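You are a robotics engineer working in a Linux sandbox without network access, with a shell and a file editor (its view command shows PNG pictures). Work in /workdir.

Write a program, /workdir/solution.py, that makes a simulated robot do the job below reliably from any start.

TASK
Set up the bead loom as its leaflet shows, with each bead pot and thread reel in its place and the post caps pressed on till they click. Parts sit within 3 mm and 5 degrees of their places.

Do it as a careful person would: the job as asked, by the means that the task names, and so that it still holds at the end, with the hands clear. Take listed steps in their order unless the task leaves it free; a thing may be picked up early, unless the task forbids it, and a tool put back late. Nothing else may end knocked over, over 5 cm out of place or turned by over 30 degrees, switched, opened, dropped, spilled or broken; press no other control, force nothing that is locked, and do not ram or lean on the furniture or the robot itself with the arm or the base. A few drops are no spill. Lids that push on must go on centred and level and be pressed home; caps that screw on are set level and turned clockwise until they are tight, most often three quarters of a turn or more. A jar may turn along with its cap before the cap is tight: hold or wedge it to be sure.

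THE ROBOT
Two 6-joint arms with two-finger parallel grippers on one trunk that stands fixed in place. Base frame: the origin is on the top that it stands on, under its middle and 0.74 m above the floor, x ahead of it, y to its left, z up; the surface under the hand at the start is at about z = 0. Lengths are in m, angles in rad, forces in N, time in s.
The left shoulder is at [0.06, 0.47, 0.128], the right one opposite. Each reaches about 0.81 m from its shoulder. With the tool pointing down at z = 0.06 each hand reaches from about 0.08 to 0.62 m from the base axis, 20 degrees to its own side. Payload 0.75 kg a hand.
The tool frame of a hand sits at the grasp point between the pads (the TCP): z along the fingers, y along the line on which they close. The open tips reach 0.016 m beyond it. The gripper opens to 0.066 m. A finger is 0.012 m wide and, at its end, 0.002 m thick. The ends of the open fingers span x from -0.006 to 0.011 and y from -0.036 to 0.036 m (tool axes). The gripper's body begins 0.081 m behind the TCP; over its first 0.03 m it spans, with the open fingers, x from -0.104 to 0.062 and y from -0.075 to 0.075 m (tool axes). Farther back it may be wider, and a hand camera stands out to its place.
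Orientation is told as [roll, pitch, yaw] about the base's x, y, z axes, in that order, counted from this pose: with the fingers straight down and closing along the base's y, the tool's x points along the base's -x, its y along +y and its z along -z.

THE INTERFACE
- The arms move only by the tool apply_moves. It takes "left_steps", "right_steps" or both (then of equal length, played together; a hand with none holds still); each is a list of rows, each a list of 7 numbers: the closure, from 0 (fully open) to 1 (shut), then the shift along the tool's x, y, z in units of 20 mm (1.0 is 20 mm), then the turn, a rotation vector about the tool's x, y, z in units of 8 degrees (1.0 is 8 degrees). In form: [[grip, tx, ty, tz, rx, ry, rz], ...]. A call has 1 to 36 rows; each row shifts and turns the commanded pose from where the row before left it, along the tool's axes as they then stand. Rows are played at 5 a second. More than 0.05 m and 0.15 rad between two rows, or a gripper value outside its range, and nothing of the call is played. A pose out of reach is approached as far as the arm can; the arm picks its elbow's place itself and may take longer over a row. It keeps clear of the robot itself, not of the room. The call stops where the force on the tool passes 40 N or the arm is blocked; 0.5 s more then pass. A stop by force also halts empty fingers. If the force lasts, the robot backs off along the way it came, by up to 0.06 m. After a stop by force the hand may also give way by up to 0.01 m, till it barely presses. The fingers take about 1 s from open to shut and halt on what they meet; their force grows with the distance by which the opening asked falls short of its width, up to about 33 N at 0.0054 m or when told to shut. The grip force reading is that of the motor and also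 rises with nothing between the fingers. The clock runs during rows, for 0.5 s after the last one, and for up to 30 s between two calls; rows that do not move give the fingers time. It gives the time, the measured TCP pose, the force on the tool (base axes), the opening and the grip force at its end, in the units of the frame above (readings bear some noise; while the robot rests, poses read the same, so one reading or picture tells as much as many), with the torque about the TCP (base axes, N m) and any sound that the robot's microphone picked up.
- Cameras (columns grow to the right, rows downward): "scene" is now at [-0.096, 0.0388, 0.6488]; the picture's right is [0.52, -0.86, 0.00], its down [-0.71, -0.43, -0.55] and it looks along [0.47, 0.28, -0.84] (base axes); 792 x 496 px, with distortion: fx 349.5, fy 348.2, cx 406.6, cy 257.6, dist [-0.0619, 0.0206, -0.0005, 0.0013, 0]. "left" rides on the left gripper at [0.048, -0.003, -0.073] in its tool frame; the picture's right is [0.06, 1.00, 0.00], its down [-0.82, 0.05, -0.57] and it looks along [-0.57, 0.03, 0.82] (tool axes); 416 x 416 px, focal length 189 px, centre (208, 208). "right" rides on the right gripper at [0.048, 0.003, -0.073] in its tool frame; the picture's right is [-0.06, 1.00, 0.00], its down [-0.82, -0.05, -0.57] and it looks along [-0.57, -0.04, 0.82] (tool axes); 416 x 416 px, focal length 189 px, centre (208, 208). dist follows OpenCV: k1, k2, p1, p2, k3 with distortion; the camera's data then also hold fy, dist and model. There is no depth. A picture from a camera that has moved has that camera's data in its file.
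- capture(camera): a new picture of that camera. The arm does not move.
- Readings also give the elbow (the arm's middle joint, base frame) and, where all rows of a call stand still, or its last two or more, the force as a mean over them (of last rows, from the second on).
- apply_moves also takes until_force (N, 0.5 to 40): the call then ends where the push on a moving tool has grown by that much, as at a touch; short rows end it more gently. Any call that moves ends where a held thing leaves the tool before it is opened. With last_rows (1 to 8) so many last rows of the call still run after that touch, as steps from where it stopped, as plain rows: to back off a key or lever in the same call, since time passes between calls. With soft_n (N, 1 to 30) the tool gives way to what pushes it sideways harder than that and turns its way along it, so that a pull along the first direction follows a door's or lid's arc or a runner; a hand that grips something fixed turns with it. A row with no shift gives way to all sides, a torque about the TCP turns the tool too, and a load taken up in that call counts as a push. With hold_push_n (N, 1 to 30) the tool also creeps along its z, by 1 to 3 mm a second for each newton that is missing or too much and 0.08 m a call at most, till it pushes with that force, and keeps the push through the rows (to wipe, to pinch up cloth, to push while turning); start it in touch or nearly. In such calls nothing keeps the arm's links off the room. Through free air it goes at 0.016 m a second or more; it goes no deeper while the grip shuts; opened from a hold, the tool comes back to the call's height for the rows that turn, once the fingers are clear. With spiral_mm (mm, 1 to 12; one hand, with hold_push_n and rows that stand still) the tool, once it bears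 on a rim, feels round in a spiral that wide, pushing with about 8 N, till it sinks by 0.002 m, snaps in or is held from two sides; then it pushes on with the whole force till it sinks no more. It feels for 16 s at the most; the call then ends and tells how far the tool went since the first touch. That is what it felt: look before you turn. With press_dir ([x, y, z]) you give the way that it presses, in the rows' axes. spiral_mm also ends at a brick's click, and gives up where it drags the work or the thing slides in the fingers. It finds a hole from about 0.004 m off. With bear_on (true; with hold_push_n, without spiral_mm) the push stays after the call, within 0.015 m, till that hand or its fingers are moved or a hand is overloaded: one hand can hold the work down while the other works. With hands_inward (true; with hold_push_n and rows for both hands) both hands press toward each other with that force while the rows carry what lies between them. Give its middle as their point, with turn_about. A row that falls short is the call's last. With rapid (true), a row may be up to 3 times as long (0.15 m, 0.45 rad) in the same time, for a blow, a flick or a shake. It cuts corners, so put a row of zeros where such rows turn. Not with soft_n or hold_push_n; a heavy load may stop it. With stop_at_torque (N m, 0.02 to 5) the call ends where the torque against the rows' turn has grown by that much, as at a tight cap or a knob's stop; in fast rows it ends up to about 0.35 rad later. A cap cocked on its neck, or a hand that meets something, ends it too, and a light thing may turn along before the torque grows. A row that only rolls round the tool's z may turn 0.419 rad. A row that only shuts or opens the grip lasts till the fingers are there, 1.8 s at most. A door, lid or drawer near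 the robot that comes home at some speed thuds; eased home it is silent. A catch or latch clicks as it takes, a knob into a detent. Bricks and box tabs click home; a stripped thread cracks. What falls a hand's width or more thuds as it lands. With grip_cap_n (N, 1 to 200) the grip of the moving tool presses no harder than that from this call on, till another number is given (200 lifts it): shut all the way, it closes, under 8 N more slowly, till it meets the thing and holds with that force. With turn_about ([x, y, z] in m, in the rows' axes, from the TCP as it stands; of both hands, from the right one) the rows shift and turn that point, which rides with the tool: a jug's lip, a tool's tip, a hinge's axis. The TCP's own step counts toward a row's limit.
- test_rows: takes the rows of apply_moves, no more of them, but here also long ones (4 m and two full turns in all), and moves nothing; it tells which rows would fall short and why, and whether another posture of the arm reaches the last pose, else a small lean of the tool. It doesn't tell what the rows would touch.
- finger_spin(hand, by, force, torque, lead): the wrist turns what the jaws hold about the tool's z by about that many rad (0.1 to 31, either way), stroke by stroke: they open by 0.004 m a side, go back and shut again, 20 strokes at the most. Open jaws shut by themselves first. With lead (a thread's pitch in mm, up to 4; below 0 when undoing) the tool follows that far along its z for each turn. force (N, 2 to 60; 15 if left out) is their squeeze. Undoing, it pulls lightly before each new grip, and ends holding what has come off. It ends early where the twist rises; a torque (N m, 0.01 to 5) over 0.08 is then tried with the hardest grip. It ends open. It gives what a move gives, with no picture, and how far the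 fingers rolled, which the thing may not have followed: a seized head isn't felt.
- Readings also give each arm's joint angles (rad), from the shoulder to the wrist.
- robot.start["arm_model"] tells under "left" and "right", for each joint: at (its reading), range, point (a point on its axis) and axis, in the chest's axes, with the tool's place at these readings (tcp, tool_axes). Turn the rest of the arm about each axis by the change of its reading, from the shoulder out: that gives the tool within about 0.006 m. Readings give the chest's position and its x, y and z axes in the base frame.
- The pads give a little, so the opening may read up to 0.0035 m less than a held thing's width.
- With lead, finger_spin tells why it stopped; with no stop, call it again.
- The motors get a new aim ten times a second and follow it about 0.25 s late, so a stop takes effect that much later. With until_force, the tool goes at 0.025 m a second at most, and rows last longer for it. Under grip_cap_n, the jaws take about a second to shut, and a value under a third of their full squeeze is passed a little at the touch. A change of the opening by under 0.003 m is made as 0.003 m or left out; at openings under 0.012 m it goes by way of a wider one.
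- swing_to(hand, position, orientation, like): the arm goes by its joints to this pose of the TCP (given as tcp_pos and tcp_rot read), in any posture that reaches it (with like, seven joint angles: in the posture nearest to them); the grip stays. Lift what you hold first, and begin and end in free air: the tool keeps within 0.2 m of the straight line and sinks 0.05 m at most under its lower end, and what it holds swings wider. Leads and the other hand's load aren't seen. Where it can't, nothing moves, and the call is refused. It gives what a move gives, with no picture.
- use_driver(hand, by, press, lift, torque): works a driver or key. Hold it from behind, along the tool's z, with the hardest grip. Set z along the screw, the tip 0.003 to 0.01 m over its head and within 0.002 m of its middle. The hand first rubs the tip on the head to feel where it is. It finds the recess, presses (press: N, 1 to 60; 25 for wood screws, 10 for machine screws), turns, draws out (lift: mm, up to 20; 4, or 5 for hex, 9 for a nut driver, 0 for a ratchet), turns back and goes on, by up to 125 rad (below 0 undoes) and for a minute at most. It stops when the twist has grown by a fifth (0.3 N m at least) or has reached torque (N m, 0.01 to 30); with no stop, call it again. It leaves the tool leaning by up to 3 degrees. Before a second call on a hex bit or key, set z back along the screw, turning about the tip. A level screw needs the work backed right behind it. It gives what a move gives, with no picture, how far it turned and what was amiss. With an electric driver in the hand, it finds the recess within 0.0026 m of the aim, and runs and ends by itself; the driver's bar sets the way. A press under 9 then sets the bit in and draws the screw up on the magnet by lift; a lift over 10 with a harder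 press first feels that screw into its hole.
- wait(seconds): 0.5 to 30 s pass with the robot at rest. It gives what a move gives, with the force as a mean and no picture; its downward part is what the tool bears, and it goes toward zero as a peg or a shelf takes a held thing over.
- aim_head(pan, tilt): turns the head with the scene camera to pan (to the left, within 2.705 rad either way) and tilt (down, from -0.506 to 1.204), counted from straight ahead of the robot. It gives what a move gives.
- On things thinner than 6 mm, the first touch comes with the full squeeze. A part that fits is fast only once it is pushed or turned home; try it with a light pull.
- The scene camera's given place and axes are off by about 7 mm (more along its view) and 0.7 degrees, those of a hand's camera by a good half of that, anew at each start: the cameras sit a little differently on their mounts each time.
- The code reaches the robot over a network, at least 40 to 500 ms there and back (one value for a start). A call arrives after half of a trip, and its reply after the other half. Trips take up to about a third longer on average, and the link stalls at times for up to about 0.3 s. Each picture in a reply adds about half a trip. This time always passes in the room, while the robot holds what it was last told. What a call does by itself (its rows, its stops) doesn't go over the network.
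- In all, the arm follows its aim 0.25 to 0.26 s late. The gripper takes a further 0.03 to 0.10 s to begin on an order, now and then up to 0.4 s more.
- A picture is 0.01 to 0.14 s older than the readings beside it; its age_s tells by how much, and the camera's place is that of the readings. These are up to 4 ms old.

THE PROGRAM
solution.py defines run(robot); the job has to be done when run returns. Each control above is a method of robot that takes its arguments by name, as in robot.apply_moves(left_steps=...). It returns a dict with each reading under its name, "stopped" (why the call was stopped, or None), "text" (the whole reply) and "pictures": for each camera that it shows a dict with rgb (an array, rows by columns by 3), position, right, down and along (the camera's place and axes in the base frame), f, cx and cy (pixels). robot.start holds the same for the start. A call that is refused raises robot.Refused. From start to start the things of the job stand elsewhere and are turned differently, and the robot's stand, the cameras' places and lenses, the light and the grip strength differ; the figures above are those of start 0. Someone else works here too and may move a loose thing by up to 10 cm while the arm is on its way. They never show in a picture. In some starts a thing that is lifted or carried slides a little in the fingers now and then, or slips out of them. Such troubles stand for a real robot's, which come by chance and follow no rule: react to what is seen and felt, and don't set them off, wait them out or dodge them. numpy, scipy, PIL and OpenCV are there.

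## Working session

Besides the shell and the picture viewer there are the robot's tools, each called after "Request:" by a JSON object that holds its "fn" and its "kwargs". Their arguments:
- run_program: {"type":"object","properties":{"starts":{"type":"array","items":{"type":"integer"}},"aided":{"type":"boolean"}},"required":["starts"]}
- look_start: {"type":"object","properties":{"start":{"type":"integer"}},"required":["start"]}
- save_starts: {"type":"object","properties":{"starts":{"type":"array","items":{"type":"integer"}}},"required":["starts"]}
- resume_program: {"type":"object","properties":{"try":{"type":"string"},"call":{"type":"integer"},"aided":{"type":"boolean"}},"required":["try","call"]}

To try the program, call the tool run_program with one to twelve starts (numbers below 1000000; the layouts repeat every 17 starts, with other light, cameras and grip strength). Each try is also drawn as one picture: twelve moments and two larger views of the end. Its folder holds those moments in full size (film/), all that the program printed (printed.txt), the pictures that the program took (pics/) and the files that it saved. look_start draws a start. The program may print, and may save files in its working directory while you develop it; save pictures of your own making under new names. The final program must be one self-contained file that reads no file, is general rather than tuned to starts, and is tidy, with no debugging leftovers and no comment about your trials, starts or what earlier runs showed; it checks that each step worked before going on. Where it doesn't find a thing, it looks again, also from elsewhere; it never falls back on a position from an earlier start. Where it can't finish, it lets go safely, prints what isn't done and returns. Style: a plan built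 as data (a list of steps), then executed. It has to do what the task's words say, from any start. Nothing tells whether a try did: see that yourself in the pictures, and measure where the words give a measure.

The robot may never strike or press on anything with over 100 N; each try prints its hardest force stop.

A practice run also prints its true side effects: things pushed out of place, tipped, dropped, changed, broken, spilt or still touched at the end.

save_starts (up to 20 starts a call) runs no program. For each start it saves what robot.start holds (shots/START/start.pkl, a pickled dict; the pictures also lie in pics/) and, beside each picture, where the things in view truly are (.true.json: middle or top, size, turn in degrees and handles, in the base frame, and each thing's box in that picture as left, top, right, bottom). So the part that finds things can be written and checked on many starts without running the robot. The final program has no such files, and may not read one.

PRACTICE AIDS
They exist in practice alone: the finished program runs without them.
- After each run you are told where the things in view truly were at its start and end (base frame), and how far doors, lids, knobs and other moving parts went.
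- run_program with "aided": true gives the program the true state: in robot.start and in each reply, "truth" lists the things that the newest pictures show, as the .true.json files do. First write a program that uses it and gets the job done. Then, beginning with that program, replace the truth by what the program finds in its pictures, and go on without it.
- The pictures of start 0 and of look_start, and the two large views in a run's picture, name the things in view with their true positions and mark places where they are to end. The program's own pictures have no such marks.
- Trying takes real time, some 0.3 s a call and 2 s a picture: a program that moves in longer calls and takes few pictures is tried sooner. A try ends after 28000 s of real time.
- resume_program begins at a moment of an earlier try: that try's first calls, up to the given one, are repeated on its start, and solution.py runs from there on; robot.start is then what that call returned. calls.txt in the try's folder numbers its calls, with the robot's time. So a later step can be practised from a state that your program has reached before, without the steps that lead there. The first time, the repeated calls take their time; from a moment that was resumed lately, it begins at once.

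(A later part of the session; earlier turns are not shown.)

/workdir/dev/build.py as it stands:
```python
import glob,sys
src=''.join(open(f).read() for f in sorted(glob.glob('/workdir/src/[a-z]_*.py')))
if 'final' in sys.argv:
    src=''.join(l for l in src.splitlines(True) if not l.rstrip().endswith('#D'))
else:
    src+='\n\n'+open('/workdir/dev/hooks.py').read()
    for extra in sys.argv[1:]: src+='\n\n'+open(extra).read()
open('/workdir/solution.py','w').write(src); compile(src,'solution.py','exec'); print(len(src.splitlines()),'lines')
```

```bash
cd /workdir; ls; python3 dev/build.py final; python3 dev/unused.py; awk 'length>120' solution.py; wc solution.py
```

```text
dev
pics
runs
shots
solution.py
src
start0
tmp
2520 lines
never loaded ['_', 'run']
tool {'roll'}
tool {'roll'}
undefined set()
        strange = cv2.morphologyEx(np.uint8(unexplained & (finder.paint_map("table") < 0.25)), cv2.MORPH_OPEN, square(2))
  2520  14788 127668 solution.py
```

```bash
cd /workdir; cat src/i_job.py
```

```text
# ---------------------------------------------------------------- the job

# The leaflet's steps, in its order.
CORNERS = [(a * 145, b * 46) for a in BOTH for b in BOTH]
PLAN = [
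    Step("red pot", (-56, -26, 14), 6),
    Step("white pot", (0, -26, 14), 6),
    Step("blue pot", (56, -26, 14), 6),
    Step("black reel", (-35, 36, 19), 26.7, drop=17),
    Step("yellow reel", (35, 36, 19), 26.7, drop=17),
    *[Step("comb", (side * 102, 0, 30), 11.7) for side in BOTH],
    *[Step("post", (x, y, 32), 12.2) for x, y in CORNERS],
    *[Step("roller", (side * 145, 0, 41.7), 25.7) for side in BOTH],
    *[Step("cap", (x, y, 64), 8, clicks=True) for x, y in CORNERS],
]
MOST_ACTIONS, MOST_SETBACKS = 30, 6       # for one step
LOOKS_A_HUNT = 8


class Fitting:
    """Brings a held part into its place. Heights count from where it is home."""
    TILT = np.radians(20)

    def __init__(self, bench, hold, step):
        self.bench, self.arm, self.load, self.step = bench, hold.arm, bench.load, step
        self.like, self.depth = inverse(bench.goal(step)) @ hold.part, step.depth * MM

    def tool(self, height, way=UP, out=0.0, tilt=0.0):
        """The tool's pose with the part shifted by `out` along the way, and tilted to hang lower on that side."""
        foot = upright(0, 0, -self.step.kind.half[2])
        aside = frame(None, out * way + height * UP) @ foot @ frame(turn(tilt * np.cross(UP, way))) @ inverse(foot)
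        return self.bench.goal(self.step) @ aside @ self.like @ self.load.tool()

    @property
    def height(self):
        return self.load.body(self.arm.pose).at[2] - self.bench.goal(self.step)[2, 3]

    def error(self): return mm(difference(self.load.body(self.arm.pose).pose, self.bench.goal(self.step) @ self.like)) + " " + truth_near(self.bench.goal(self.step))  #D

    def lower(self, look):
        """Lowers the part straight in, and feels for the way where it stalls."""
        arm, tool, depth = self.arm, self.tool, self.depth
        arm.follow((tool(depth + 0.035), 0.015))
        arm.creep(tool(depth + 0.019), tool(depth + 0.009))
        look()
        arm.creep(tool(depth + 0.005), tool(depth + 0.0015))
        log("at entry", self.error())  #D
        self.bench.calibration.loosen("loom", [0.0007, 0.0007, 0.004])
        for height in (depth - 0.006, -0.002):
            arm.follow((nudged(tool(height), arm.bias), 0.0025), may_stop=True)
            log("entered", self.error(), arm.force)  #D
            if self.height > max(height, 0) + 0.003 or not arm.aim_known:
                arm.press(8, -UP, spiral_mm=3)
                log("spiral", self.error(), arm.force, [v for k, v in arm.reply.items() if "went" in k])  #D
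                self.bench.calibration.loosen("loom", [0.002, 0.002, 0.01])
                if 0.002 < self.height < depth - 0.003:
                    arm.touch(-(self.height + 0.008) * UP, 6)
                break

    def corners(self):
        """The ways to the corners that the part can be hooked on by; best in line with the arm, and with it bent."""
        arm, obstacles, costs = self.arm, self.bench.obstacles(), {}
        for corner in itertools.product(BOTH, BOTH, [0]):
            way = unit(np.array(corner))
            tools = [self.tool(self.depth + height, way, out, self.TILT)
                     for height, out in ((0.037, 0.02), (0.007, 0.02), (0.002, 0))]
            if min(map(arm.margin, tools)) > 0:
                waist, _, bend = arm.chain.angles(tools[2])[:3]
                across = about_z(waist)[:, 1] @ self.bench.goal(self.step)[:3, :3] @ way
                crowding = max(obstacles.crowding(tool, self.load.width) for tool in tools)
                costs[corner] = 2 * abs(across) + 4 * max(1.3 - bend, 0) + crowding
        return [unit(np.array(corner)) for corner in sorted(costs, key=costs.get) if costs[corner] < TOUCH_COST]

    def hook_on(self, way, look):
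        """For a lid with sharp edges: tilts it, draws its low corner up to the post, and rolls it level round that."""
        arm, tilt, draw = self.arm, self.TILT, -0.005

        def ramp(out, above=0.0):
            return self.tool(self.depth + 0.002 + 0.25 * max(out, 0) + above, way, out, tilt)
        arm.follow((ramp(0.02, 0.03), 0.015), (ramp(0.02, 0.02), 0.005))
        arm.creep(ramp(0.02, 0.008))
        look()
        arm.creep(*map(ramp, (0.02, 0.014, 0.009, 0.005)))
        log("at corner", way.round(1), self.error())  #D
        self.bench.calibration.loosen("loom", [0.001, 0.001, 0.006])
        legs = [(ramp(draw), 0.002)]
        legs += [(self.tool(self.depth + 0.002 - 0.007 * share, way, draw, tilt * (1 - share)), 0.01)
                 for share in np.arange(1, 9) / 8]
        legs += [(self.tool(0, way, draw / 2), 0.002), (self.tool(-0.002), 0.002)]
        arm.follow(*((nudged(pose, arm.bias), pace) for pose, pace in legs), may_stop=True)
        log("hooked", self.error(), arm.force)  #D
        if 0.002 < self.height < self.depth - 0.001:
            arm.press(8, -UP)
            log("pushed", self.error(), arm.force)  #D


class Job:
    def __init__(self, robot, plan):
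        self.plan, self.bench = plan, Bench(robot, plan)
        self.planner, self.troubles = Planner(self.bench), (Setback, robot.Refused, ValueError, cv2.error)
        self.active, self.ready, self.amiss = None, False, None
        self.clicked, self.put_off, self.scouted, self.setbacks = [], [], [], {}
        self.lost = set()       # the kinds that have been hunted for in vain
        self.random = np.random.default_rng(0)

    # ------------------------------------------------------------ getting about

    def travel(self, arm, goal):
        if self.active not in (None, arm):
            self.park(self.active)
        self.active = arm
        if not self.bench.load:
            arm.set_opening(WIDEST)
        arm.anchor()
        arm.follow(*((pose, 0.045) for pose in clear_path(arm, goal, self.bench.obstacles(), self.bench.load)))

    def park(self, arm):
        berth = frame(TOOL_DOWN, (0.27, arm.chain.shoulder[1], 0.27))
        if arm.chain.angles(arm.reading)[2] < 0.3:      # rows can't bend an elbow that is stretched out
            arm.swing(berth)
        self.travel(arm, berth)
        self.active = arm if self.bench.load else None

    def withdraw(self):
        """Takes the working hand up and out of the way from wherever it has got to."""
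        bench, arm = self.bench, self.active
        if arm:
            if bench.load:
                arm.grip(0)
                if arm.width < bench.load.width / 2:
                    bench.upset[bench.load.kind], bench.load = arm.pose[:3, 3], None
            if not bench.load and arm.closure == 1:
                arm.grip(arm.width + 0.012)
            pose = arm.pose
            clear = shifted(pose, lift_of(bench.load.body(pose))) if bench.load else backed(pose)
            arm.follow((clear, 0.015), may_stop=True)
            self.park(arm)

    # ------------------------------------------------------------ looking

    def survey(self):
        self.withdraw()
        self.bench.survey()

    def look_at_loom(self, arm):
        """Brings the loom's pose and the load's up to date. Gives the view, if the loom is in it."""
        bench, (view, tool) = self.bench, arm.look()
        seen = bench.learn_loom(view, lambda: tool() @ arm.mount, [bench.load.body(tool())] if bench.load else [])
        if bench.load:
            bench.fit_load(view, tool())
        log_view("loom", view, ([bench.load.body(tool())] if bench.load else []) + bench.assembly(), [], "seen %s %s" % (seen, bench.last_support))  #D
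        return view if seen else None

    def check_loom(self, arm):
        if not self.look_at_loom(arm):
            raise Setback("the loom is not where it was")

    def views_of(self, spot, heights, most):
        """Pairs of an arm and a pose that looks at the spot, those of the nearer arm first."""
        obstacles = self.bench.obstacles()
        arms = sorted(self.bench.arms, key=lambda arm: length(arm.chain.shoulder - spot) - 0.15 * (arm is self.active))
        return [(arm, pose) for arm in arms for pose in viewpoints(arm, [spot], heights, obstacles, most)][:most]

    def calibrate(self, arm):
        spots, looks = carry(self.bench.calibration.loom_pose(), [(x, 0, 0) for x in (-0.11, 0, 0.11)]), []
        for pose in viewpoints(arm, spots, (0.15, 0.2), self.bench.obstacles(), 3):
            self.travel(arm, pose)
            looks.append(arm.look())
        if looks:
            self.bench.learn_arm(arm, looks)

    def lookouts(self):
        """Pairs of an arm and a pose, each of which shows the most of where a lost part may still be."""
        bench, obstacles, options = self.bench, self.bench.obstacles(), []
        spots = np.mgrid[0.05:0.5:0.1, -0.3:0.55:0.1, 0:1].reshape(3, -1).T + self.random.uniform(0, 0.1, 3) * [1, 1, 0]
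        for arm in bench.arms:
            view = arm.look()[0]
            for pose in (pose for spot in spots for pose in viewpoints(arm, [spot], [0.18], obstacles, 2)):
                view.pose = pose @ arm.mount
                near = np.linalg.norm(CELLS - view.pose[:3, 3], axis=1) < 0.36
                options.append((arm, pose, bench.in_sight(view) & near))
        leads = sum(np.exp(-np.linalg.norm((CELLS - place)[:, :2], axis=1) / 0.07) for place in bench.upset.values())
        chances = bench.chances * (0.05 + leads)
        while options:
            arm, pose, shown = max(options, key=lambda view: chances @ view[2] * (1 + 0.3 * (view[0] is self.active)))
            chances[shown] *= 0.2
            yield arm, pose

    def examine(self, lead):
        """Looks at what may be a fallen part from close by, where a hand can, and notes how it lies."""
        bench, part = self.bench, lead
        for arm, pose in self.views_of(lead.at, [0.13, 0.15], 1) or self.views_of(lead.at, [0.18], 1):
            self.travel(arm, pose)
            part = bench.fallen(bench.finder_for(arm), lead.kind, lead)
        if part and part.evidence > 16:
            bench.loose.append(part)
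            bench.tumbled.add(part.kind)
            apart = bench.clutter.distances(part.at) > length(part.kind.half) + 0.02
            bench.clutter = Clutter(bench.clutter.columns[apart])
        else:
            bench.doubted.append(lead)

    def hunt(self):
        """Looks through the hands' cameras for the parts that the head has not found."""
        bench = self.bench
        for arm, pose in itertools.islice(self.lookouts(), LOOKS_A_HUNT) if bench.missing() else ():
            self.travel(arm, pose)
            finder = bench.finder_for(arm)
            bench.gather(finder)
            log_survey(bench, finder.view, bench.missing())  #D
            for lead in filter(None, [bench.fallen(finder, kind) for kind in bench.upset if kind in bench.missing()]):
                self.examine(lead)
            if not bench.missing():
                break
        middle = bench.calibration.loom_pose()[:3, 3]
        bench.upset = {kind: bench.upset.get(kind, middle) for kind in bench.missing() if self.ready}
        self.lost = set(bench.upset)

    def scout(self, part):
        """Looks from several sides at the tall unknown things round a part, to learn how much room there truly is."""
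        bench = self.bench
        self.scouted.append(part)
        tall = bench.clutter.columns[(bench.clutter.distances(part.at) < 0.13) & (bench.clutter.columns[:, 2] > 0.06)]
        for arm, pose in self.views_of(tall.mean(0) * [1, 1, 0.3], [0.18], 4) if len(tall) else ():
            self.travel(arm, pose)
            finder = bench.finder_for(arm)
            bench.clutter = bench.clutter.pared_by(finder)
            log_survey(bench, finder.view, [])  #D

    def prepare(self):
        """Finds everything, and learns where the hands truly are from how they see the loom."""
        for arm in self.bench.arms:
            self.park(arm)
        self.survey()
        for arm in self.bench.arms:
            self.calibrate(arm)
        self.survey()
        self.hunt()
        self.ready = True

    def unconfirmed(self, steps):
        """Those of the steps whose parts are not seen in their places from any of several viewpoints."""
        bench, seen = self.bench, False
        for arm, pose in self.views_of(np.mean([bench.goal(step)[:3, 3] for step in steps], 0), [0.16], 3):
            self.travel(arm, pose)
            view = self.look_at_loom(arm)
            if view:
                steps, seen = [step for step in steps if not bench.shows_in_place(view, step)], True
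            if not steps:
                break
        if not seen:
            raise Setback("the loom is not where it was")
        return steps

    def looks_right(self, step):
        view = self.look_at_loom(self.active)
        return bool(view) and self.bench.shows_in_place(view, step) or not self.unconfirmed([step])

    # ------------------------------------------------------------ taking hold and letting go

    def hover(self, hold, obstacles):
        """Comes down to just above what is to be held, with the fingers as wide as there is room for."""
        arm, level = hold.arm, hold.tool[2, 3] + hold.grip.depth + 0.02
        if arm.target[2, 3] > level + 0.015:
            arm.set_opening(obstacles.widest_opening(hold.tool, hold.grip.span(hold.roll)))
            arm.follow((backed(hold.tool, level + 0.025), 0.025))
            arm.follow((backed(hold.tool, level), 0.008))

    def close_on(self, hold, obstacles):
        """Lowers the fingers round the thing and shuts them. Gives the grip that they have got."""
        arm, grip, tool = hold.arm, hold.grip, hold.tool
        self.hover(hold, obstacles)
        heights = [grip.depth + 0.007, *(height for height in (0.016, 0.006, 0) if height < grip.depth)]
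        arm.creep(*(backed(tool, tool[2, 3] + height) for height in heights))
        slip = carry(inverse(arm.pose), hold.part[:3, 3]) - carry(inverse(tool), hold.part[:3, 3])
        arm.grip(0)
        log("gripped width %.1f off %s" % (arm.width / MM, mm(difference(arm.pose, tool))))  #D
        twins = [other for other in Grip.all_for(grip.kind, hold.part)
                 if other.lean == grip.lean and (other.place == grip.place).all()]
        grip = min([grip, *twins], key=lambda grip: abs(grip.width - 0.0005 - arm.width))
        if not -min(0.0045, grip.width / 2) < arm.width - grip.width < 0.003:
            raise Setback(f"the fingers have not closed on the {grip.kind.name} as they should")
        return Load(**vars(grip), pose=shifted(inverse(grip.tool()), slip * [1, 0, 1]))

    def check_load(self, arm):
        if arm.width < self.bench.load.width / 2:
            raise Setback(f"the {self.bench.load.kind.name} has slipped out of the fingers")

    def let_go(self, arm):
        arm.grip(self.bench.obstacles().widest_opening(arm.pose, arm.width))
        self.bench.load, pose = None, arm.pose
        arm.follow((backed(pose, pose[2, 3] + 0.05), 0.015), (backed(pose), 0.03), may_stop=True)

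    def draw_out(self, arm, height):
        """Lifts the load off the loom. If it is wedged, so that the loom comes up too, both are put down again."""
        start, self.bench.load.jolted = arm.pose, True
        arm.follow((shifted(start, height * UP), 0.01))
        free = self.look_at_loom(arm) is not None
        if not free:
            arm.follow((start, 0.004), may_stop=True)
            arm.press(5, -UP, rows=10)
        return free

    # ------------------------------------------------------------ actions

    def pick(self, part, hold):
        """Takes the part up, unless it turns out to lie so differently that the move has to be planned anew."""
        bench, arm = self.bench, hold.arm
        self.travel(arm, backed(hold.tool))
        for shift in () if part.guessed else (0.014, 0.005):
            bench.spot(arm, part, shift)
            planned, obstacles = hold, bench.obstacles(part)
            poses = [pose for pose in like_poses(part.kind, part.pose)
                     if length(difference(pose, planned.part)[3:]) < 0.35]
            hold = best_hold(arm, planned.grip, poses, obstacles, [planned.roll])
            if hold.cost > planned.cost + 3 or length(hold.part[:3, 3] - planned.part[:3, 3]) > 0.025:
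                return arm.follow((backed(arm.target), 0.03))
            self.hover(hold, obstacles)
        try:
            bench.load = self.close_on(hold, bench.obstacles(part))
        except Setback:
            if part.guessed:
                bench.doubt(part)
            raise
        bench.load.askew = part.askew or not hold.grip.is_square
        bench.loose.remove(part)
        if hold.cost > TOUCH_COST:
            bench.suspects = [step for step in bench.done if length(bench.goal(step)[:3, 3] - part.at) < 0.13]
        start = shifted(hold.tool, self.planner.way_out(part, hold))
        if length(start[:3, 3] - hold.tool[:3, 3]): log("way out", mm(start[:3, 3] - hold.tool[:3, 3]))  #D
        arm.follow((shifted(start, 0.005 * UP), 0.008), (shifted(start, lift_of(part)), 0.02))
        self.check_load(arm)

    def stand_on_table(self, move):
        bench, hold, arm, load = self.bench, move.put, move.put.arm, self.bench.load
        self.travel(arm, shifted(hold.tool, lift_of(Body(load.kind, hold.part))))
        self.check_load(arm)
        view, tool = arm.look()
        bench.fit_load(view, tool())
        log_view("held", view, [load.body(tool())], [], "")  #D
        low = shifted(hold.tool, max(-headroom(hold.tool, load.width) - 0.002, 0) * UP)
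        if arm.margin(low) < -0.02:
            return
        arm.follow((shifted(low, 0.035 * UP), 0.015))
        arm.creep(shifted(low, 0.02 * UP), shifted(low, 0.01 * UP))
        arm.follow((nudged(shifted(low, 0.001 * UP), arm.bias), 0.003))
        arm.touch(-0.008 * UP, 5)
        log("stood", mm(difference(arm.pose, low)))  #D
        bench.loose.append(Body(load.kind, shifted(move.stop, (load.body(arm.pose).at - move.stop[:3, 3]) * [1, 1, 0])))
        self.let_go(arm)

    def listen(self, arm, step):
        """Counts a click that the arm has set off since it last listened as the step's."""
        if step.clicks and any("snap" in sound or "click" in sound for sound in arm.sounds):
            self.clicked.append(step)
        arm.sounds.clear()
        return step in self.clicked

    def insert(self, hold, step):
        bench, arm, fitting = self.bench, hold.arm, Fitting(self.bench, hold, step)

        def look():
            self.check_load(arm)
            self.check_loom(arm)
        self.travel(arm, fitting.tool(lift_of(Body(step.kind, hold.part))[2]))
        for attempt in range(4):
            look()
            if arm.margin(fitting.tool(0)) < -0.02:
                return
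            arm.anchor()
            arm.sounds.clear()
            ways = fitting.corners() if step.clicks else []
            if ways:
                fitting.hook_on(ways[attempt % len(ways)], look)
            else:
                fitting.lower(look)
            is_in = self.listen(arm, step) or fitting.height < step.drop * MM
            if is_in or not self.draw_out(arm, fitting.depth + 0.04 - fitting.height):
                break
        else:
            raise Setback(f"the {step.part} does not go in")
        self.let_go(arm)
        bench.done.append(step)
        log("let go", truth_near(bench.goal(step)))  #D
        if not self.listen(arm, step) and not step.clicks and not self.looks_right(step):
            bench.reopen(step)

    def press_home(self, step, hold):
        """Presses on the part's top with the shut fingertips till it clicks."""
        bench, arm = self.bench, hold.arm
        like = inverse(bench.goal(step)) @ hold.tool

        def tool(height):
            return shifted(bench.goal(step) @ like, height * UP)
        self.travel(arm, tool(0.055))
        self.check_loom(arm)
        arm.set_opening(0)
        arm.follow((tool(0.04), 0.008))
        arm.creep(tool(0.024), tool(0.014))
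        arm.sounds.clear()
        for newtons in (16, 23, 30):
            arm.press(newtons, -UP, rows=8)
            log("pressed", newtons, mm(difference(arm.pose, tool(0))), arm.force, arm.sounds, truth_near(bench.goal(step)))  #D
            if self.listen(arm, step):
                break
        stands_proud = arm.pose[2, 3] > tool(0.0035)[2, 3]
        arm.follow((shifted(arm.pose, 0.02 * UP), 0.01))
        arm.set_opening(WIDEST)
        arm.follow((tool(0.06), 0.015))
        if not self.listen(arm, step):
            if stands_proud or not self.looks_right(step):
                bench.reopen(step)
            raise Setback(f"the {step.part} has not clicked")

    def drag_loom(self, drag):
        bench, hold, arm = self.bench, drag.pick, drag.pick.arm
        loom, corner = bench.calibration["loom"].copy(), inverse(bench.calibration.loom_pose()) @ hold.part
        self.travel(arm, backed(hold.tool))
        self.check_loom(arm)
        hold.part = bench.calibration.loom_pose() @ corner
        self.close_on(hold, bench.obstacles())
        arm.follow(*((drag.tool_after(loom, share), 0.004) for share in np.linspace(0.2, 1, 5)))
        bench.calibration["loom"][:] = drag.loom_after(loom, 1)
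        bench.calibration.loosen("loom", [0.006, 0.006, 0.05])
        log("dragged", mm(difference(arm.pose, drag.tool_after(loom, 1))), arm.force)  #D
        self.let_go(arm)
        self.survey()

    # ------------------------------------------------------------ steps

    def is_done(self, step):
        return step in (self.clicked if step.clicks else self.bench.done)

    def choose(self, step):
        """The next action that the step needs, with the hold that it uses."""
        bench = self.bench
        if bench.load:
            move = self.planner.next_move(step, self.active)
            log_move(step, move, bench.load)  #D
            return move.put, lambda: self.stand_on_table(move) if move.onward else self.insert(move.put, step)
        if step in bench.done:
            hold = self.planner.poke(step)
            return hold, lambda: self.press_home(step, hold)
        if bench.upset.keys() - (self.lost - {step.kind}) or not any(part.kind is step.kind for part in bench.loose):
            self.hunt()
        parts = [part for part in bench.loose if part.kind is step.kind]
        if not parts:
            raise Setback(f"no {step.part} is in sight")
        move = self.planner.first_move(step, parts)
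        log_move(step, move)  #D
        if isinstance(move, Drag):
            return move.pick, lambda: self.drag_loom(move)
        if move.pick.cost > TOUCH_COST and move.part not in self.scouted:
            return Hold(0), lambda: self.scout(move.part)
        return move.pick if move.put.arm else move.put, lambda: self.pick(move.part, move.pick)

    def advance(self, step):
        checkpoint(self, step)  #D
        if self.bench.suspects and not self.bench.load:
            return self.inspect(self.bench.suspects)
        hold, action = self.choose(step)
        if not np.isfinite(hold.cost):
            raise Setback(f"no way was found to bring the {step.part} to its place")
        try:
            action()
        except Setback:
            self.planner.failed.append(hold)
            raise

    def persist(self, name, action, is_done):
        """Repeats the action till its aim is reached, with a fresh look round after each setback."""
        setbacks, stale = 0, False
        for _ in range(MOST_ACTIONS):
            if is_done() or setbacks == MOST_SETBACKS:
                break
            try:
                if stale:
                    self.survey()
                stale = False
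                action()
            except self.troubles as setback:
                self.setbacks[name] = setback
                log("SETBACK", setback); isinstance(setback, Setback) or log_crash()  #D
                setbacks, stale = setbacks + 1, True
        return is_done()

    def can_begin(self, step):
        """The parts at one end of the loom rest on each other, so each waits for the earlier ones there."""
        earlier = self.plan[:self.plan.index(step)]
        return all(self.is_done(other) for other in earlier if other.place[0] == step.place[0])

    def next_step(self):
        open_steps = (step for step in self.plan if not self.is_done(step) and step not in self.put_off)
        return next(filter(self.can_begin, open_steps), None)

    def inspect(self, steps):
        """Looks the steps' parts over; what is off its place and bears nothing else becomes a step to do again."""
        bench = self.bench
        bare = [step for step in steps
                if not any(cap.place[:2] == step.place[:2] and cap is not step for cap in self.clicked)]
        groups = [[step for step in bare if round(step.place[0] / 150) == third] for third in (-1, 0, 1)]
        self.amiss = [step for group in groups if group for step in self.unconfirmed(group)]
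        bench.suspects = []
        for step in self.amiss:
            bears = any(other.place[0] == step.place[0] and other.place[2] > step.place[2] for other in bench.done)
            if not bears and step not in self.clicked:
                bench.reopen(step)

    def empty_hands(self):
        self.withdraw()
        if self.bench.load:
            self.bench.load.askew = True
            self.advance(self.planner.step_for(self.bench.load.kind))
            self.withdraw()

    def stand_down(self):
        """Ends with both hands empty and clear."""
        self.persist("letting go", self.empty_hands, lambda: not self.active)

    def see_through(self, step):
        """Works at the step for as long as it is the next one; if that leads nowhere, it is put off."""
        if step and not self.persist(step, lambda: self.advance(step), lambda: self.next_step() is not step):
            self.put_off.append(step)
            self.stand_down()

    def work(self):
        """Works through the plan, and a second time through whatever is then still open."""
        for _ in range(2):
            self.put_off = []
            for _ in range(2 * len(self.plan)):
                self.see_through(self.next_step())
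            self.amiss = None
            self.persist("checking", lambda: self.inspect(self.bench.done), lambda: self.amiss is not None)
            if all(map(self.is_done, self.plan)):
                break

    def execute(self):
        """Does the job, and gives the steps that aren't done."""
        for arm in self.bench.arms:
            arm.learn_mount(arm.robot.start["pictures"][arm.side])
        if self.persist("looking round", self.prepare, lambda: self.ready):
            self.work()
        self.stand_down()
        return [step for step in self.plan if not self.is_done(step) or step in (self.amiss or ())]

    def reason(self, step):
        """Why a step isn't done."""
        return self.setbacks.get(step if self.ready else "looking round", "it is not in its place")


def run(robot):
    robot = Logged(robot)  #D
    job = Job(robot, PLAN)
    watch(job)  #D
    undone = job.execute()
    for step in undone:
        print(f"Not done: {step} ({job.reason(step)})")
    if not undone:
        print("The loom is set up.")
    log_end()  #D
```

```bash
cd /workdir; cat src/f_room.py
```

```text
# ---------------------------------------------------------------- what stands in the way

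CARRY_HEIGHT = 0.125
TOUCH_COST = 30.0       # of a hold in which the hand would touch something


@functools.lru_cache(maxsize=None)
def hand_points(opening_mm):
    """Points on the gripper and in its wake, in the tool frame, and the extra room that each should be given."""
    points = []
    for side, finger in zip(BOTH, fingers(opening_mm * MM)):
        corners = finger.corners.reshape(2, 4, 3)
        rim = np.concatenate([corners, (corners + np.roll(corners, 1, 1)) / 2], 1)
        points += [rim[0] * share + rim[1] * (1 - share) for share in np.linspace(0, 1, 8)]
        points.append(np.array([(x, side * (opening_mm / 2 + y), -55) for x in (-25, 0, 29) for y in (6, 22, 40)]) * MM)
    count = sum(map(len, points))
    points.append(np.array([(x, y, -81) for x in np.linspace(-104, 62, 11) for y in np.linspace(-75, 75, 11)]) * MM)
    points.append(np.array([(x, y, z) for x, z in ((35, -70), (66, -64), (75, -85)) for y in (-22, 0, 22)]) * MM)
    rim = [(x, y) for x in (-104, -20, 62) for y in range(-75, 76, 150 if x == -20 else 25)]
    points.append(np.array([(x, y, z) for x, y in rim for z in range(-100, -181, -20)]) * MM)
    points = np.vstack(points)
    return points, np.where(np.arange(len(points)) < count, 0, 0.005)


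def headroom(tool, opening):
    """How far the hand could sink before it came too near the table."""
    points, extra = hand_points(round(min(opening, WIDEST) / MM))
    return (points @ tool[2, :3] - 1.5 * extra).min() + tool[2, 3] - 0.0015


@dataclass
class Block:
    """An obstacle: a box, or an upright cylinder where it is round."""
    pose: np.ndarray
    half: tuple
    round: bool = False

    @staticmethod
    def around(body):
        if body.kind is LEAFLET:
            slope = np.arctan2(*LEAFLET.half[[0, 2]])
            half = (0.02, LEAFLET.half[1], length(LEAFLET.half[[0, 2]]))
            return [Block(body.pose @ frame(about_y(slope)) @ upright(0.02, 0), half)]
        if body.kind.shape in ("loom", "comb", "roller"):
            return [Block(body.pose @ frame(None, solid.middle), np.ptp(solid.corners, axis=0) / 2, bool(solid.hollows))
                    for solid in body.solids]
        return [Block(body.pose, body.kind.half, body.kind.round)]


class Obstacles:
    def __init__(self, blocks):
        self.poses = np.array([block.pose for block in blocks])
        self.halves = np.array([block.half for block in blocks])
        self.round = np.array([block.round for block in blocks])

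    def gaps(self, points, extra=0.0):
        """For each obstacle nearby, its distance from the nearest of the points; below zero where they are inside."""
        middle = points.mean(0)
        near = (np.linalg.norm(self.poses[:, :3, 3] - middle, axis=1) - np.linalg.norm(self.halves, axis=1)
                < np.linalg.norm(points - middle, axis=1).max() + 0.05)
        poses, halves, circular = self.poses[near], self.halves[near, :, None], self.round[near]
        local = np.swapaxes(poses[:, :3, :3], 1, 2) @ (points.T - poses[:, :3, 3:])
        beyond = np.abs(local) - halves
        beyond[circular, 0] = np.hypot(local[circular, 0], local[circular, 1]) - halves[circular, 0]
        beyond[circular, 1] = -1
        distance = np.linalg.norm(np.maximum(beyond, 0), axis=1) + np.minimum(beyond.max(1), 0)
        return np.r_[(distance - extra).min(1), 0.05]

    def widest_opening(self, tool, width):
        """How far the fingers can open round a part and stay as clear of other things as of the part."""
        def room(opening):
            points, extra = hand_points(round(opening / MM))
            return min(self.gaps(carry(tool, points[extra == 0])).min(), (opening - width) / 2)
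        return max(np.arange(WIDEST, width + 0.007, -0.003), key=room, default=WIDEST)

    def crowding(self, tool, opening, floor=0.0):
        """A cost that grows as the hand comes close to things, and steeply where it would touch them."""
        if headroom(tool, opening) < floor:
            return np.inf
        points, extra = hand_points(round(min(opening, WIDEST) / MM))
        gaps = self.gaps(carry(tool, points), extra)
        touching = gaps[gaps < 0.001] - 0.001
        return float(2 * (np.maximum(1 - gaps / 0.014, 0) ** 2).sum() + (TOUCH_COST - 3000 * touching).sum())


def fixed_blocks(arms):
    """The walls, the head's pole and the arms' stands."""
    back, side = WORK_AREA[1, 0], arms[0].wall
    blocks = [Block(upright(back + 0.1, 0, 0.3), (0.1, 1, 0.3)), Block(upright(0.3, side + 0.1, 0.3), (1, 0.1, 0.3)),
              Block(upright(0, 0, 0.01), (0.05, 0.05, 0.01), True),
              Block(frame(about_y(-0.2)), (0.027, 0.027, 0.5), True)]
    for arm in arms:
        x, y, _ = arm.chain.shoulder
        blocks += [Block(upright(x, y, 0.043), (0.117, 0.117, 0.043), True),
                   Block(upright(x, y, 0.09), (0.075, 0.075, 0.09), True)]
    return blocks


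def find_wall(finder):
    """The y at which the table's colour ends to the left, or None where the view doesn't show it."""
    view, lines = finder.view, np.arange(0.5, 0.8, 0.004)
    pixels = view.project(np.array([[(x, y, 0) for x in np.arange(0.18, 0.66, 0.01)] for y in lines]))
    warmth = cv2.remap(finder.tones[..., 1] + finder.tones[..., 2], np.float32(pixels), None, cv2.INTER_LINEAR)
    shown = view.shows(pixels)
    both = shown[4:] & shown[:-4]
    drops = [np.median(row[marks]) if marks.sum() > 8 else 0 for row, marks in zip(warmth[:-4] - warmth[4:], both)]
    return np.average(lines[2:-2], weights=np.greater(drops, 0.6 * max(drops))) if max(drops) > 0.08 else None


def mask_robot(view, arms):
    """Hides the robot's own links in a view from the head."""
    eye = view.pose[:3, 3]
    links = [((0, 0, 0), (0, 0, 0), 0.052), ((0, 0, 0), (-0.09, 0, 0.45), 0.028)]
    for arm in arms:
        shoulder, elbow, wrist, tool = arm.chain.joints(arm.chain.angles(arm.reading))
        foot, palm = shoulder * [1, 1, 0], tool[:3, 3] - 0.1 * tool[:3, 2]
        links += [(foot, foot, 0.105), (foot, shoulder, 0.07), (shoulder, elbow, 0.045), (elbow, wrist, 0.05),
                  (wrist, palm, 0.05), (palm, palm, 0.11), (palm, tool[:3, 3], 0.05)]
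    for start, end, radius in links:
        for middle in np.linspace(start, end, 12):
            if (middle - eye) @ view.pose[:3, 2] > radius + 0.05:
                rim = np.c_[disc(2 * radius, sides=16), np.zeros(16)]
                rim = np.vstack([rim, rim[:, [0, 2, 1]], rim[:, [2, 0, 1]]]) if middle[2] > 0 else rim
                cv2.fillConvexPoly(view.hidden, cv2.convexHull(np.int32(view.project(middle + rim))), 1)


def cut_off(columns, view, covered, outside=0):
    """Columns (rows of x, y and height) cut off where they leave the covered part of a view."""
    pixels = view.project(columns[:, None] * [1, 1, 0] + np.outer(np.arange(0, 0.11, 0.005), UP))
    column, row = np.moveaxis(np.clip(np.rint(pixels), -1, view.size).astype(int) + 1, -1, 0)
    heights = np.cumprod(np.pad(covered, 1, constant_values=outside)[row, column], 1).sum(1) * 0.005
    return np.c_[columns[:, :2], np.minimum(columns[:, 2], heights)]


class Clutter:
    """Whatever stands on the table besides the known things, as thin columns."""

    def __init__(self, columns=np.zeros((0, 3))):
        self.columns, tallest = columns[columns[:, 2] > 0.012], {}
        for x, y, height in self.columns:
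            cell = round(x / 0.015), round(y / 0.015)
            tallest[cell] = max(tallest.get(cell, 0), height)
        self.blocks = [Block(upright(x * 0.015, y * 0.015, height / 2), (0.006, 0.006, height / 2))
                       for (x, y), height in tallest.items()]

    @staticmethod
    def seen_by(finder, known, wall):
        view, (low, high) = finder.view, WORK_AREA
        explained = view.hidden.copy()
        for solid, body in ((solid, body) for body in known for solid in body.solids):
            cv2.fillConvexPoly(explained, cv2.convexHull(np.int32(view.project(carry(body.pose, solid.corners)))), 1)
        unexplained = cv2.dilate(explained, square(11)) == 0
        strange = cv2.morphologyEx(np.uint8(unexplained & (finder.paint_map("table") < 0.25)), cv2.MORPH_OPEN, square(2))
        columns = np.mgrid[0:high[0] - 0.05:0.005, low[1]:wall - 0.04:0.005, 1:2].reshape(3, -1).T
        footed = Clutter(cut_off(columns, view, cv2.dilate(strange, square(3)))).columns + UP
        return Clutter(cut_off(footed, view, cv2.dilate(strange | unexplained & finder.edge_map(), square(3))))

    def pared_by(self, finder):
        """One view makes things too tall: this is what is left where another doesn't show the table through them."""
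        covered = np.uint8((finder.paint_map("table") < 0.5) | finder.edge_map())
        return Clutter(cut_off(self.columns, finder.view, cv2.dilate(covered, square(11)), outside=1))

    def distances(self, spot):
        return np.linalg.norm(self.columns[:, :2] - spot[:2], axis=1)


# ---------------------------------------------------------------- choosing grips

GRIP_POINT = np.array([0.0025, 0, 0.009])       # where the fingers bear on what they hold, in the tool frame
FINGERTIP = np.array([0.0028, 0, 0.0157])
# For each upright shape, the best first: the axis that the fingers close along, the width there, and the spot
# where they bear, as offsets from its middle across that axis and upward; all in mm.
GRIPS = {
    "pot": [("y", 36, 0, 4), ("y", 36, 0, 7)],
    "reel": [("y", 29, 0, 2)],
    "comb": [("x", 21.5, across, 7) for across in (0, -36, 36)],
    "post": [(*side, across, 5) for across in (0, -7, 7) for side in (("y", 21.5), ("x", 25.6))],
    "roller": [("x", 20, 0, -1.6), ("x", 20, 0, 3), ("x", 6.8, -46, 1), ("x", 6.8, 46, 1)],
    "cap": [("y", 29.5, 0, 2.5), ("x", 33.5, 0, 2.5)],
    "peg": [("y", 11, 0, 3.5), ("x", 11, 0, 3.5)],
}
CLOSING = {"y": np.eye(3), "x": about_z(np.pi / 2)}
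AXES = np.vstack([np.eye(3), -np.eye(3)])
LEANS = np.radians([0, 12, -12, 24, -24, 36, -36, 48, -48])
TURNING_LEANS = np.radians([0, 24, -24, 42, -42, 48, -48])
ROLLS = (0.0, 0.22, -0.22, 0.44, -0.44, 0.66, -0.66)


@dataclass
class Grip:
    kind: Kind
    axes: np.ndarray    # in the part's frame: across the grip, along its closing line, and upward
    width: float
    place: np.ndarray   # where the fingers bear, in these axes
    lean: float         # about the closing line
    cost: float
    floor = 0.0         # the height that the hand has to stay above

    @staticmethod
    def all_for(kind, pose):
        """The grips on a part that lies as at the pose."""
        up, table = AXES[(AXES @ pose[2, :3]).argmax()], GRIPS[kind.shape]
        if not kind.turns_from(up):
            return [Grip(kind, CLOSING[axis], width * MM, np.array([across, 0, height]) * MM, lean,
                         cost=1.5 * ((across, height) != table[0][2:]))
                    for axis, width, across, height in table for lean in LEANS]
        lines = [line for line in AXES
                 if not line @ up and np.abs(line) @ kind.size < WIDEST_PART and not (kind.round and line[2])]
        return [Grip(kind, np.c_[np.cross(line, up), line, up], 2 * np.abs(line) @ kind.half,
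                     np.array([np.sign(lean), 0, 1]) * 0.0025, lean, cost=0)
                for line in lines for lean in TURNING_LEANS]

    def slanted(self):
        """The same grip aslant of a cap's sides, for where no hand can get square to them."""
        angles = (-0.4, 0.4) if self.kind.shape == "cap" and self.axes[2, 2] > 0.5 else ()
        return [replace(self, axes=self.axes @ about_z(angle), width=(self.width + 0.003) / np.cos(angle), cost=6)
                for angle in angles]

    @property
    def is_square(self):
        return np.isclose(np.abs(self.axes).sum(), 3)

    @property
    def rise(self):
        return np.abs(self.axes[:, 2]) @ self.kind.half

    @property
    def depth(self):
        """How far the part reaches in between the fingers."""
        return self.rise - self.place[2] + (FINGERTIP - GRIP_POINT)[2]

    @property
    def rolls(self):
        """The hand may take a part rolled towards one finger if the part is tall enough to swing into line."""
        return ROLLS if self.rise > 0.025 else ROLLS[:1]

    def span(self, roll=0.0):
        """The opening that the part takes up."""
        return self.width * np.cos(roll) + self.depth * np.sin(abs(roll))

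    def tool(self, roll=0.0):
        """The tool's pose in the part's frame."""
        rotation, pivot = about_y(self.lean) @ TOOL_DOWN, self.rise - self.depth / 2
        straight = frame(rotation, self.place - pivot * UP - rotation @ GRIP_POINT)
        return frame(self.axes) @ frame(turn([roll, 0, 0]), pivot * UP) @ straight

    def suits(self, rest):
        """Whether it can put the part on the table rolled by `rest` from upright, which must not be a step back."""
        kind = self.kind
        tools = (pose @ self.tool() for pose in like_poses(kind, kind.standing(0, 0, 0, rest)))
        return kind.turns_from(rest[2]) <= kind.turns_from(self.axes[:, 2]) and any(
            tool[2, 2] < -0.55 and headroom(tool, self.width + 0.012) > self.floor for tool in tools)


@dataclass
class Load(Grip):
    """The grip on a part that is in the hand, with the part's pose in the tool frame as it was last seen."""
    pose: np.ndarray
    askew: bool = False     # it has to be stood on the table before it goes to its place
    jolted: bool = False    # it may have turned in the fingers
    floor = -0.02           # it has to be put down even if it has slid up between the fingers

    def tool(self, roll=0.0):
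        return inverse(self.pose)

    def body(self, tool):
        return Body(self.kind, tool @ self.pose)


class Poke(Grip):
    """The shut fingers with their lowest point on the middle of the part's top."""

    def __init__(self, kind, lean):
        super().__init__(kind, np.eye(3), 0.0, kind.half * UP, lean, 0.0)

    def tool(self, roll=0.0):
        rotation = about_y(self.lean) @ TOOL_DOWN
        return frame(rotation, self.place - rotation @ (FINGERTIP - [0.0045 * np.sign(self.lean), 0, 0]))


@dataclass
class Hold:
    """One way to have a part in the hand at some pose."""
    cost: float
    arm: Arm = None
    grip: Grip = None
    part: np.ndarray = None         # the part's pose, turned into the one of its like poses that the grip refers to
    roll: float = 0.0

    @property
    def tool(self):
        return self.part @ self.grip.tool(self.roll)


def cost_of(option):
    return option.cost


def cheapest(options):
    return min(options, key=cost_of)


def like_poses(kind, pose):
    """The poses in which the part fills the same space the same way up."""
    if kind.shape == "roller":
        level = upright(*pose[:3, 3], np.arctan2(-pose[0, 1], pose[1, 1]))
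        return [level @ frame(about_z(yaw) @ about_y(roll)) for yaw in (0, np.pi) for roll in np.linspace(-0.6, 0.6, 9)]
    return turns_of(pose, np.pi / 10 if kind.round else kind.period)


def turns_of(pose, step):
    return [pose @ frame(about_z(yaw)) for yaw in np.arange(0, 2 * np.pi - 0.01, step)]


def lift_of(body):
    """The way up from where a part is to where it is carried."""
    return max(CARRY_HEIGHT - body.at[2] + body.rise, 0.04) * UP


def backed(tool, height=CARRY_HEIGHT + 0.016):
    """The tool's pose drawn back along the fingers till it is at the height."""
    return shifted(tool, tool[:3, 2] * max(height - tool[2, 3], 0) / tool[2, 2])


def best_hold(arm, grip, poses, obstacles, rolls=ROLLS[:1], failed=()):
    """The cheapest way for the arm to have the grip on a part at one of the poses; it shuns failed tool poses."""
    holds = []
    for roll in rolls:
        local = grip.tool(roll)
        for pose in poses:
            tool = pose @ local
            margin = arm.margin(tool) if tool[2, 2] < -0.4 else 0
            if margin > 0:
                raised = shifted(tool, lift_of(Body(grip.kind, pose)))
                margin = min(margin, arm.margin(raised), arm.margin(backed(tool)))
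                cost = (1.2 * max(1 - margin / 0.25, 0) ** 2 + np.abs(arm.chain.angles(tool)) @ [0, 0, 0, 0.6, 0, 0.08]
                        + 2 * np.arccos(min(-tool[2, 2], 1)) ** 2 + (2 + 10 * abs(roll)) * (roll != 0) + grip.cost)
                if margin > 0:
                    holds.append(Hold(cost, arm, grip, pose, roll))
    best = Hold(np.inf)
    for hold in sorted(holds, key=cost_of):
        if hold.cost < best.cost:
            tool, floor = hold.tool, min(hold.part[2, 3] - Body(grip.kind, hold.part).rise, 0) + grip.floor
            crowding = obstacles.crowding(tool, grip.span(hold.roll) + 0.012, floor)
            failures = sum(length(difference(tool, other) * [15, 15, 15, 1, 1, 1]) < 0.4 for other in failed)
            hold.cost += crowding * (1 + failures) + 2 * failures
            best = cheapest([best, hold])
    return best
```

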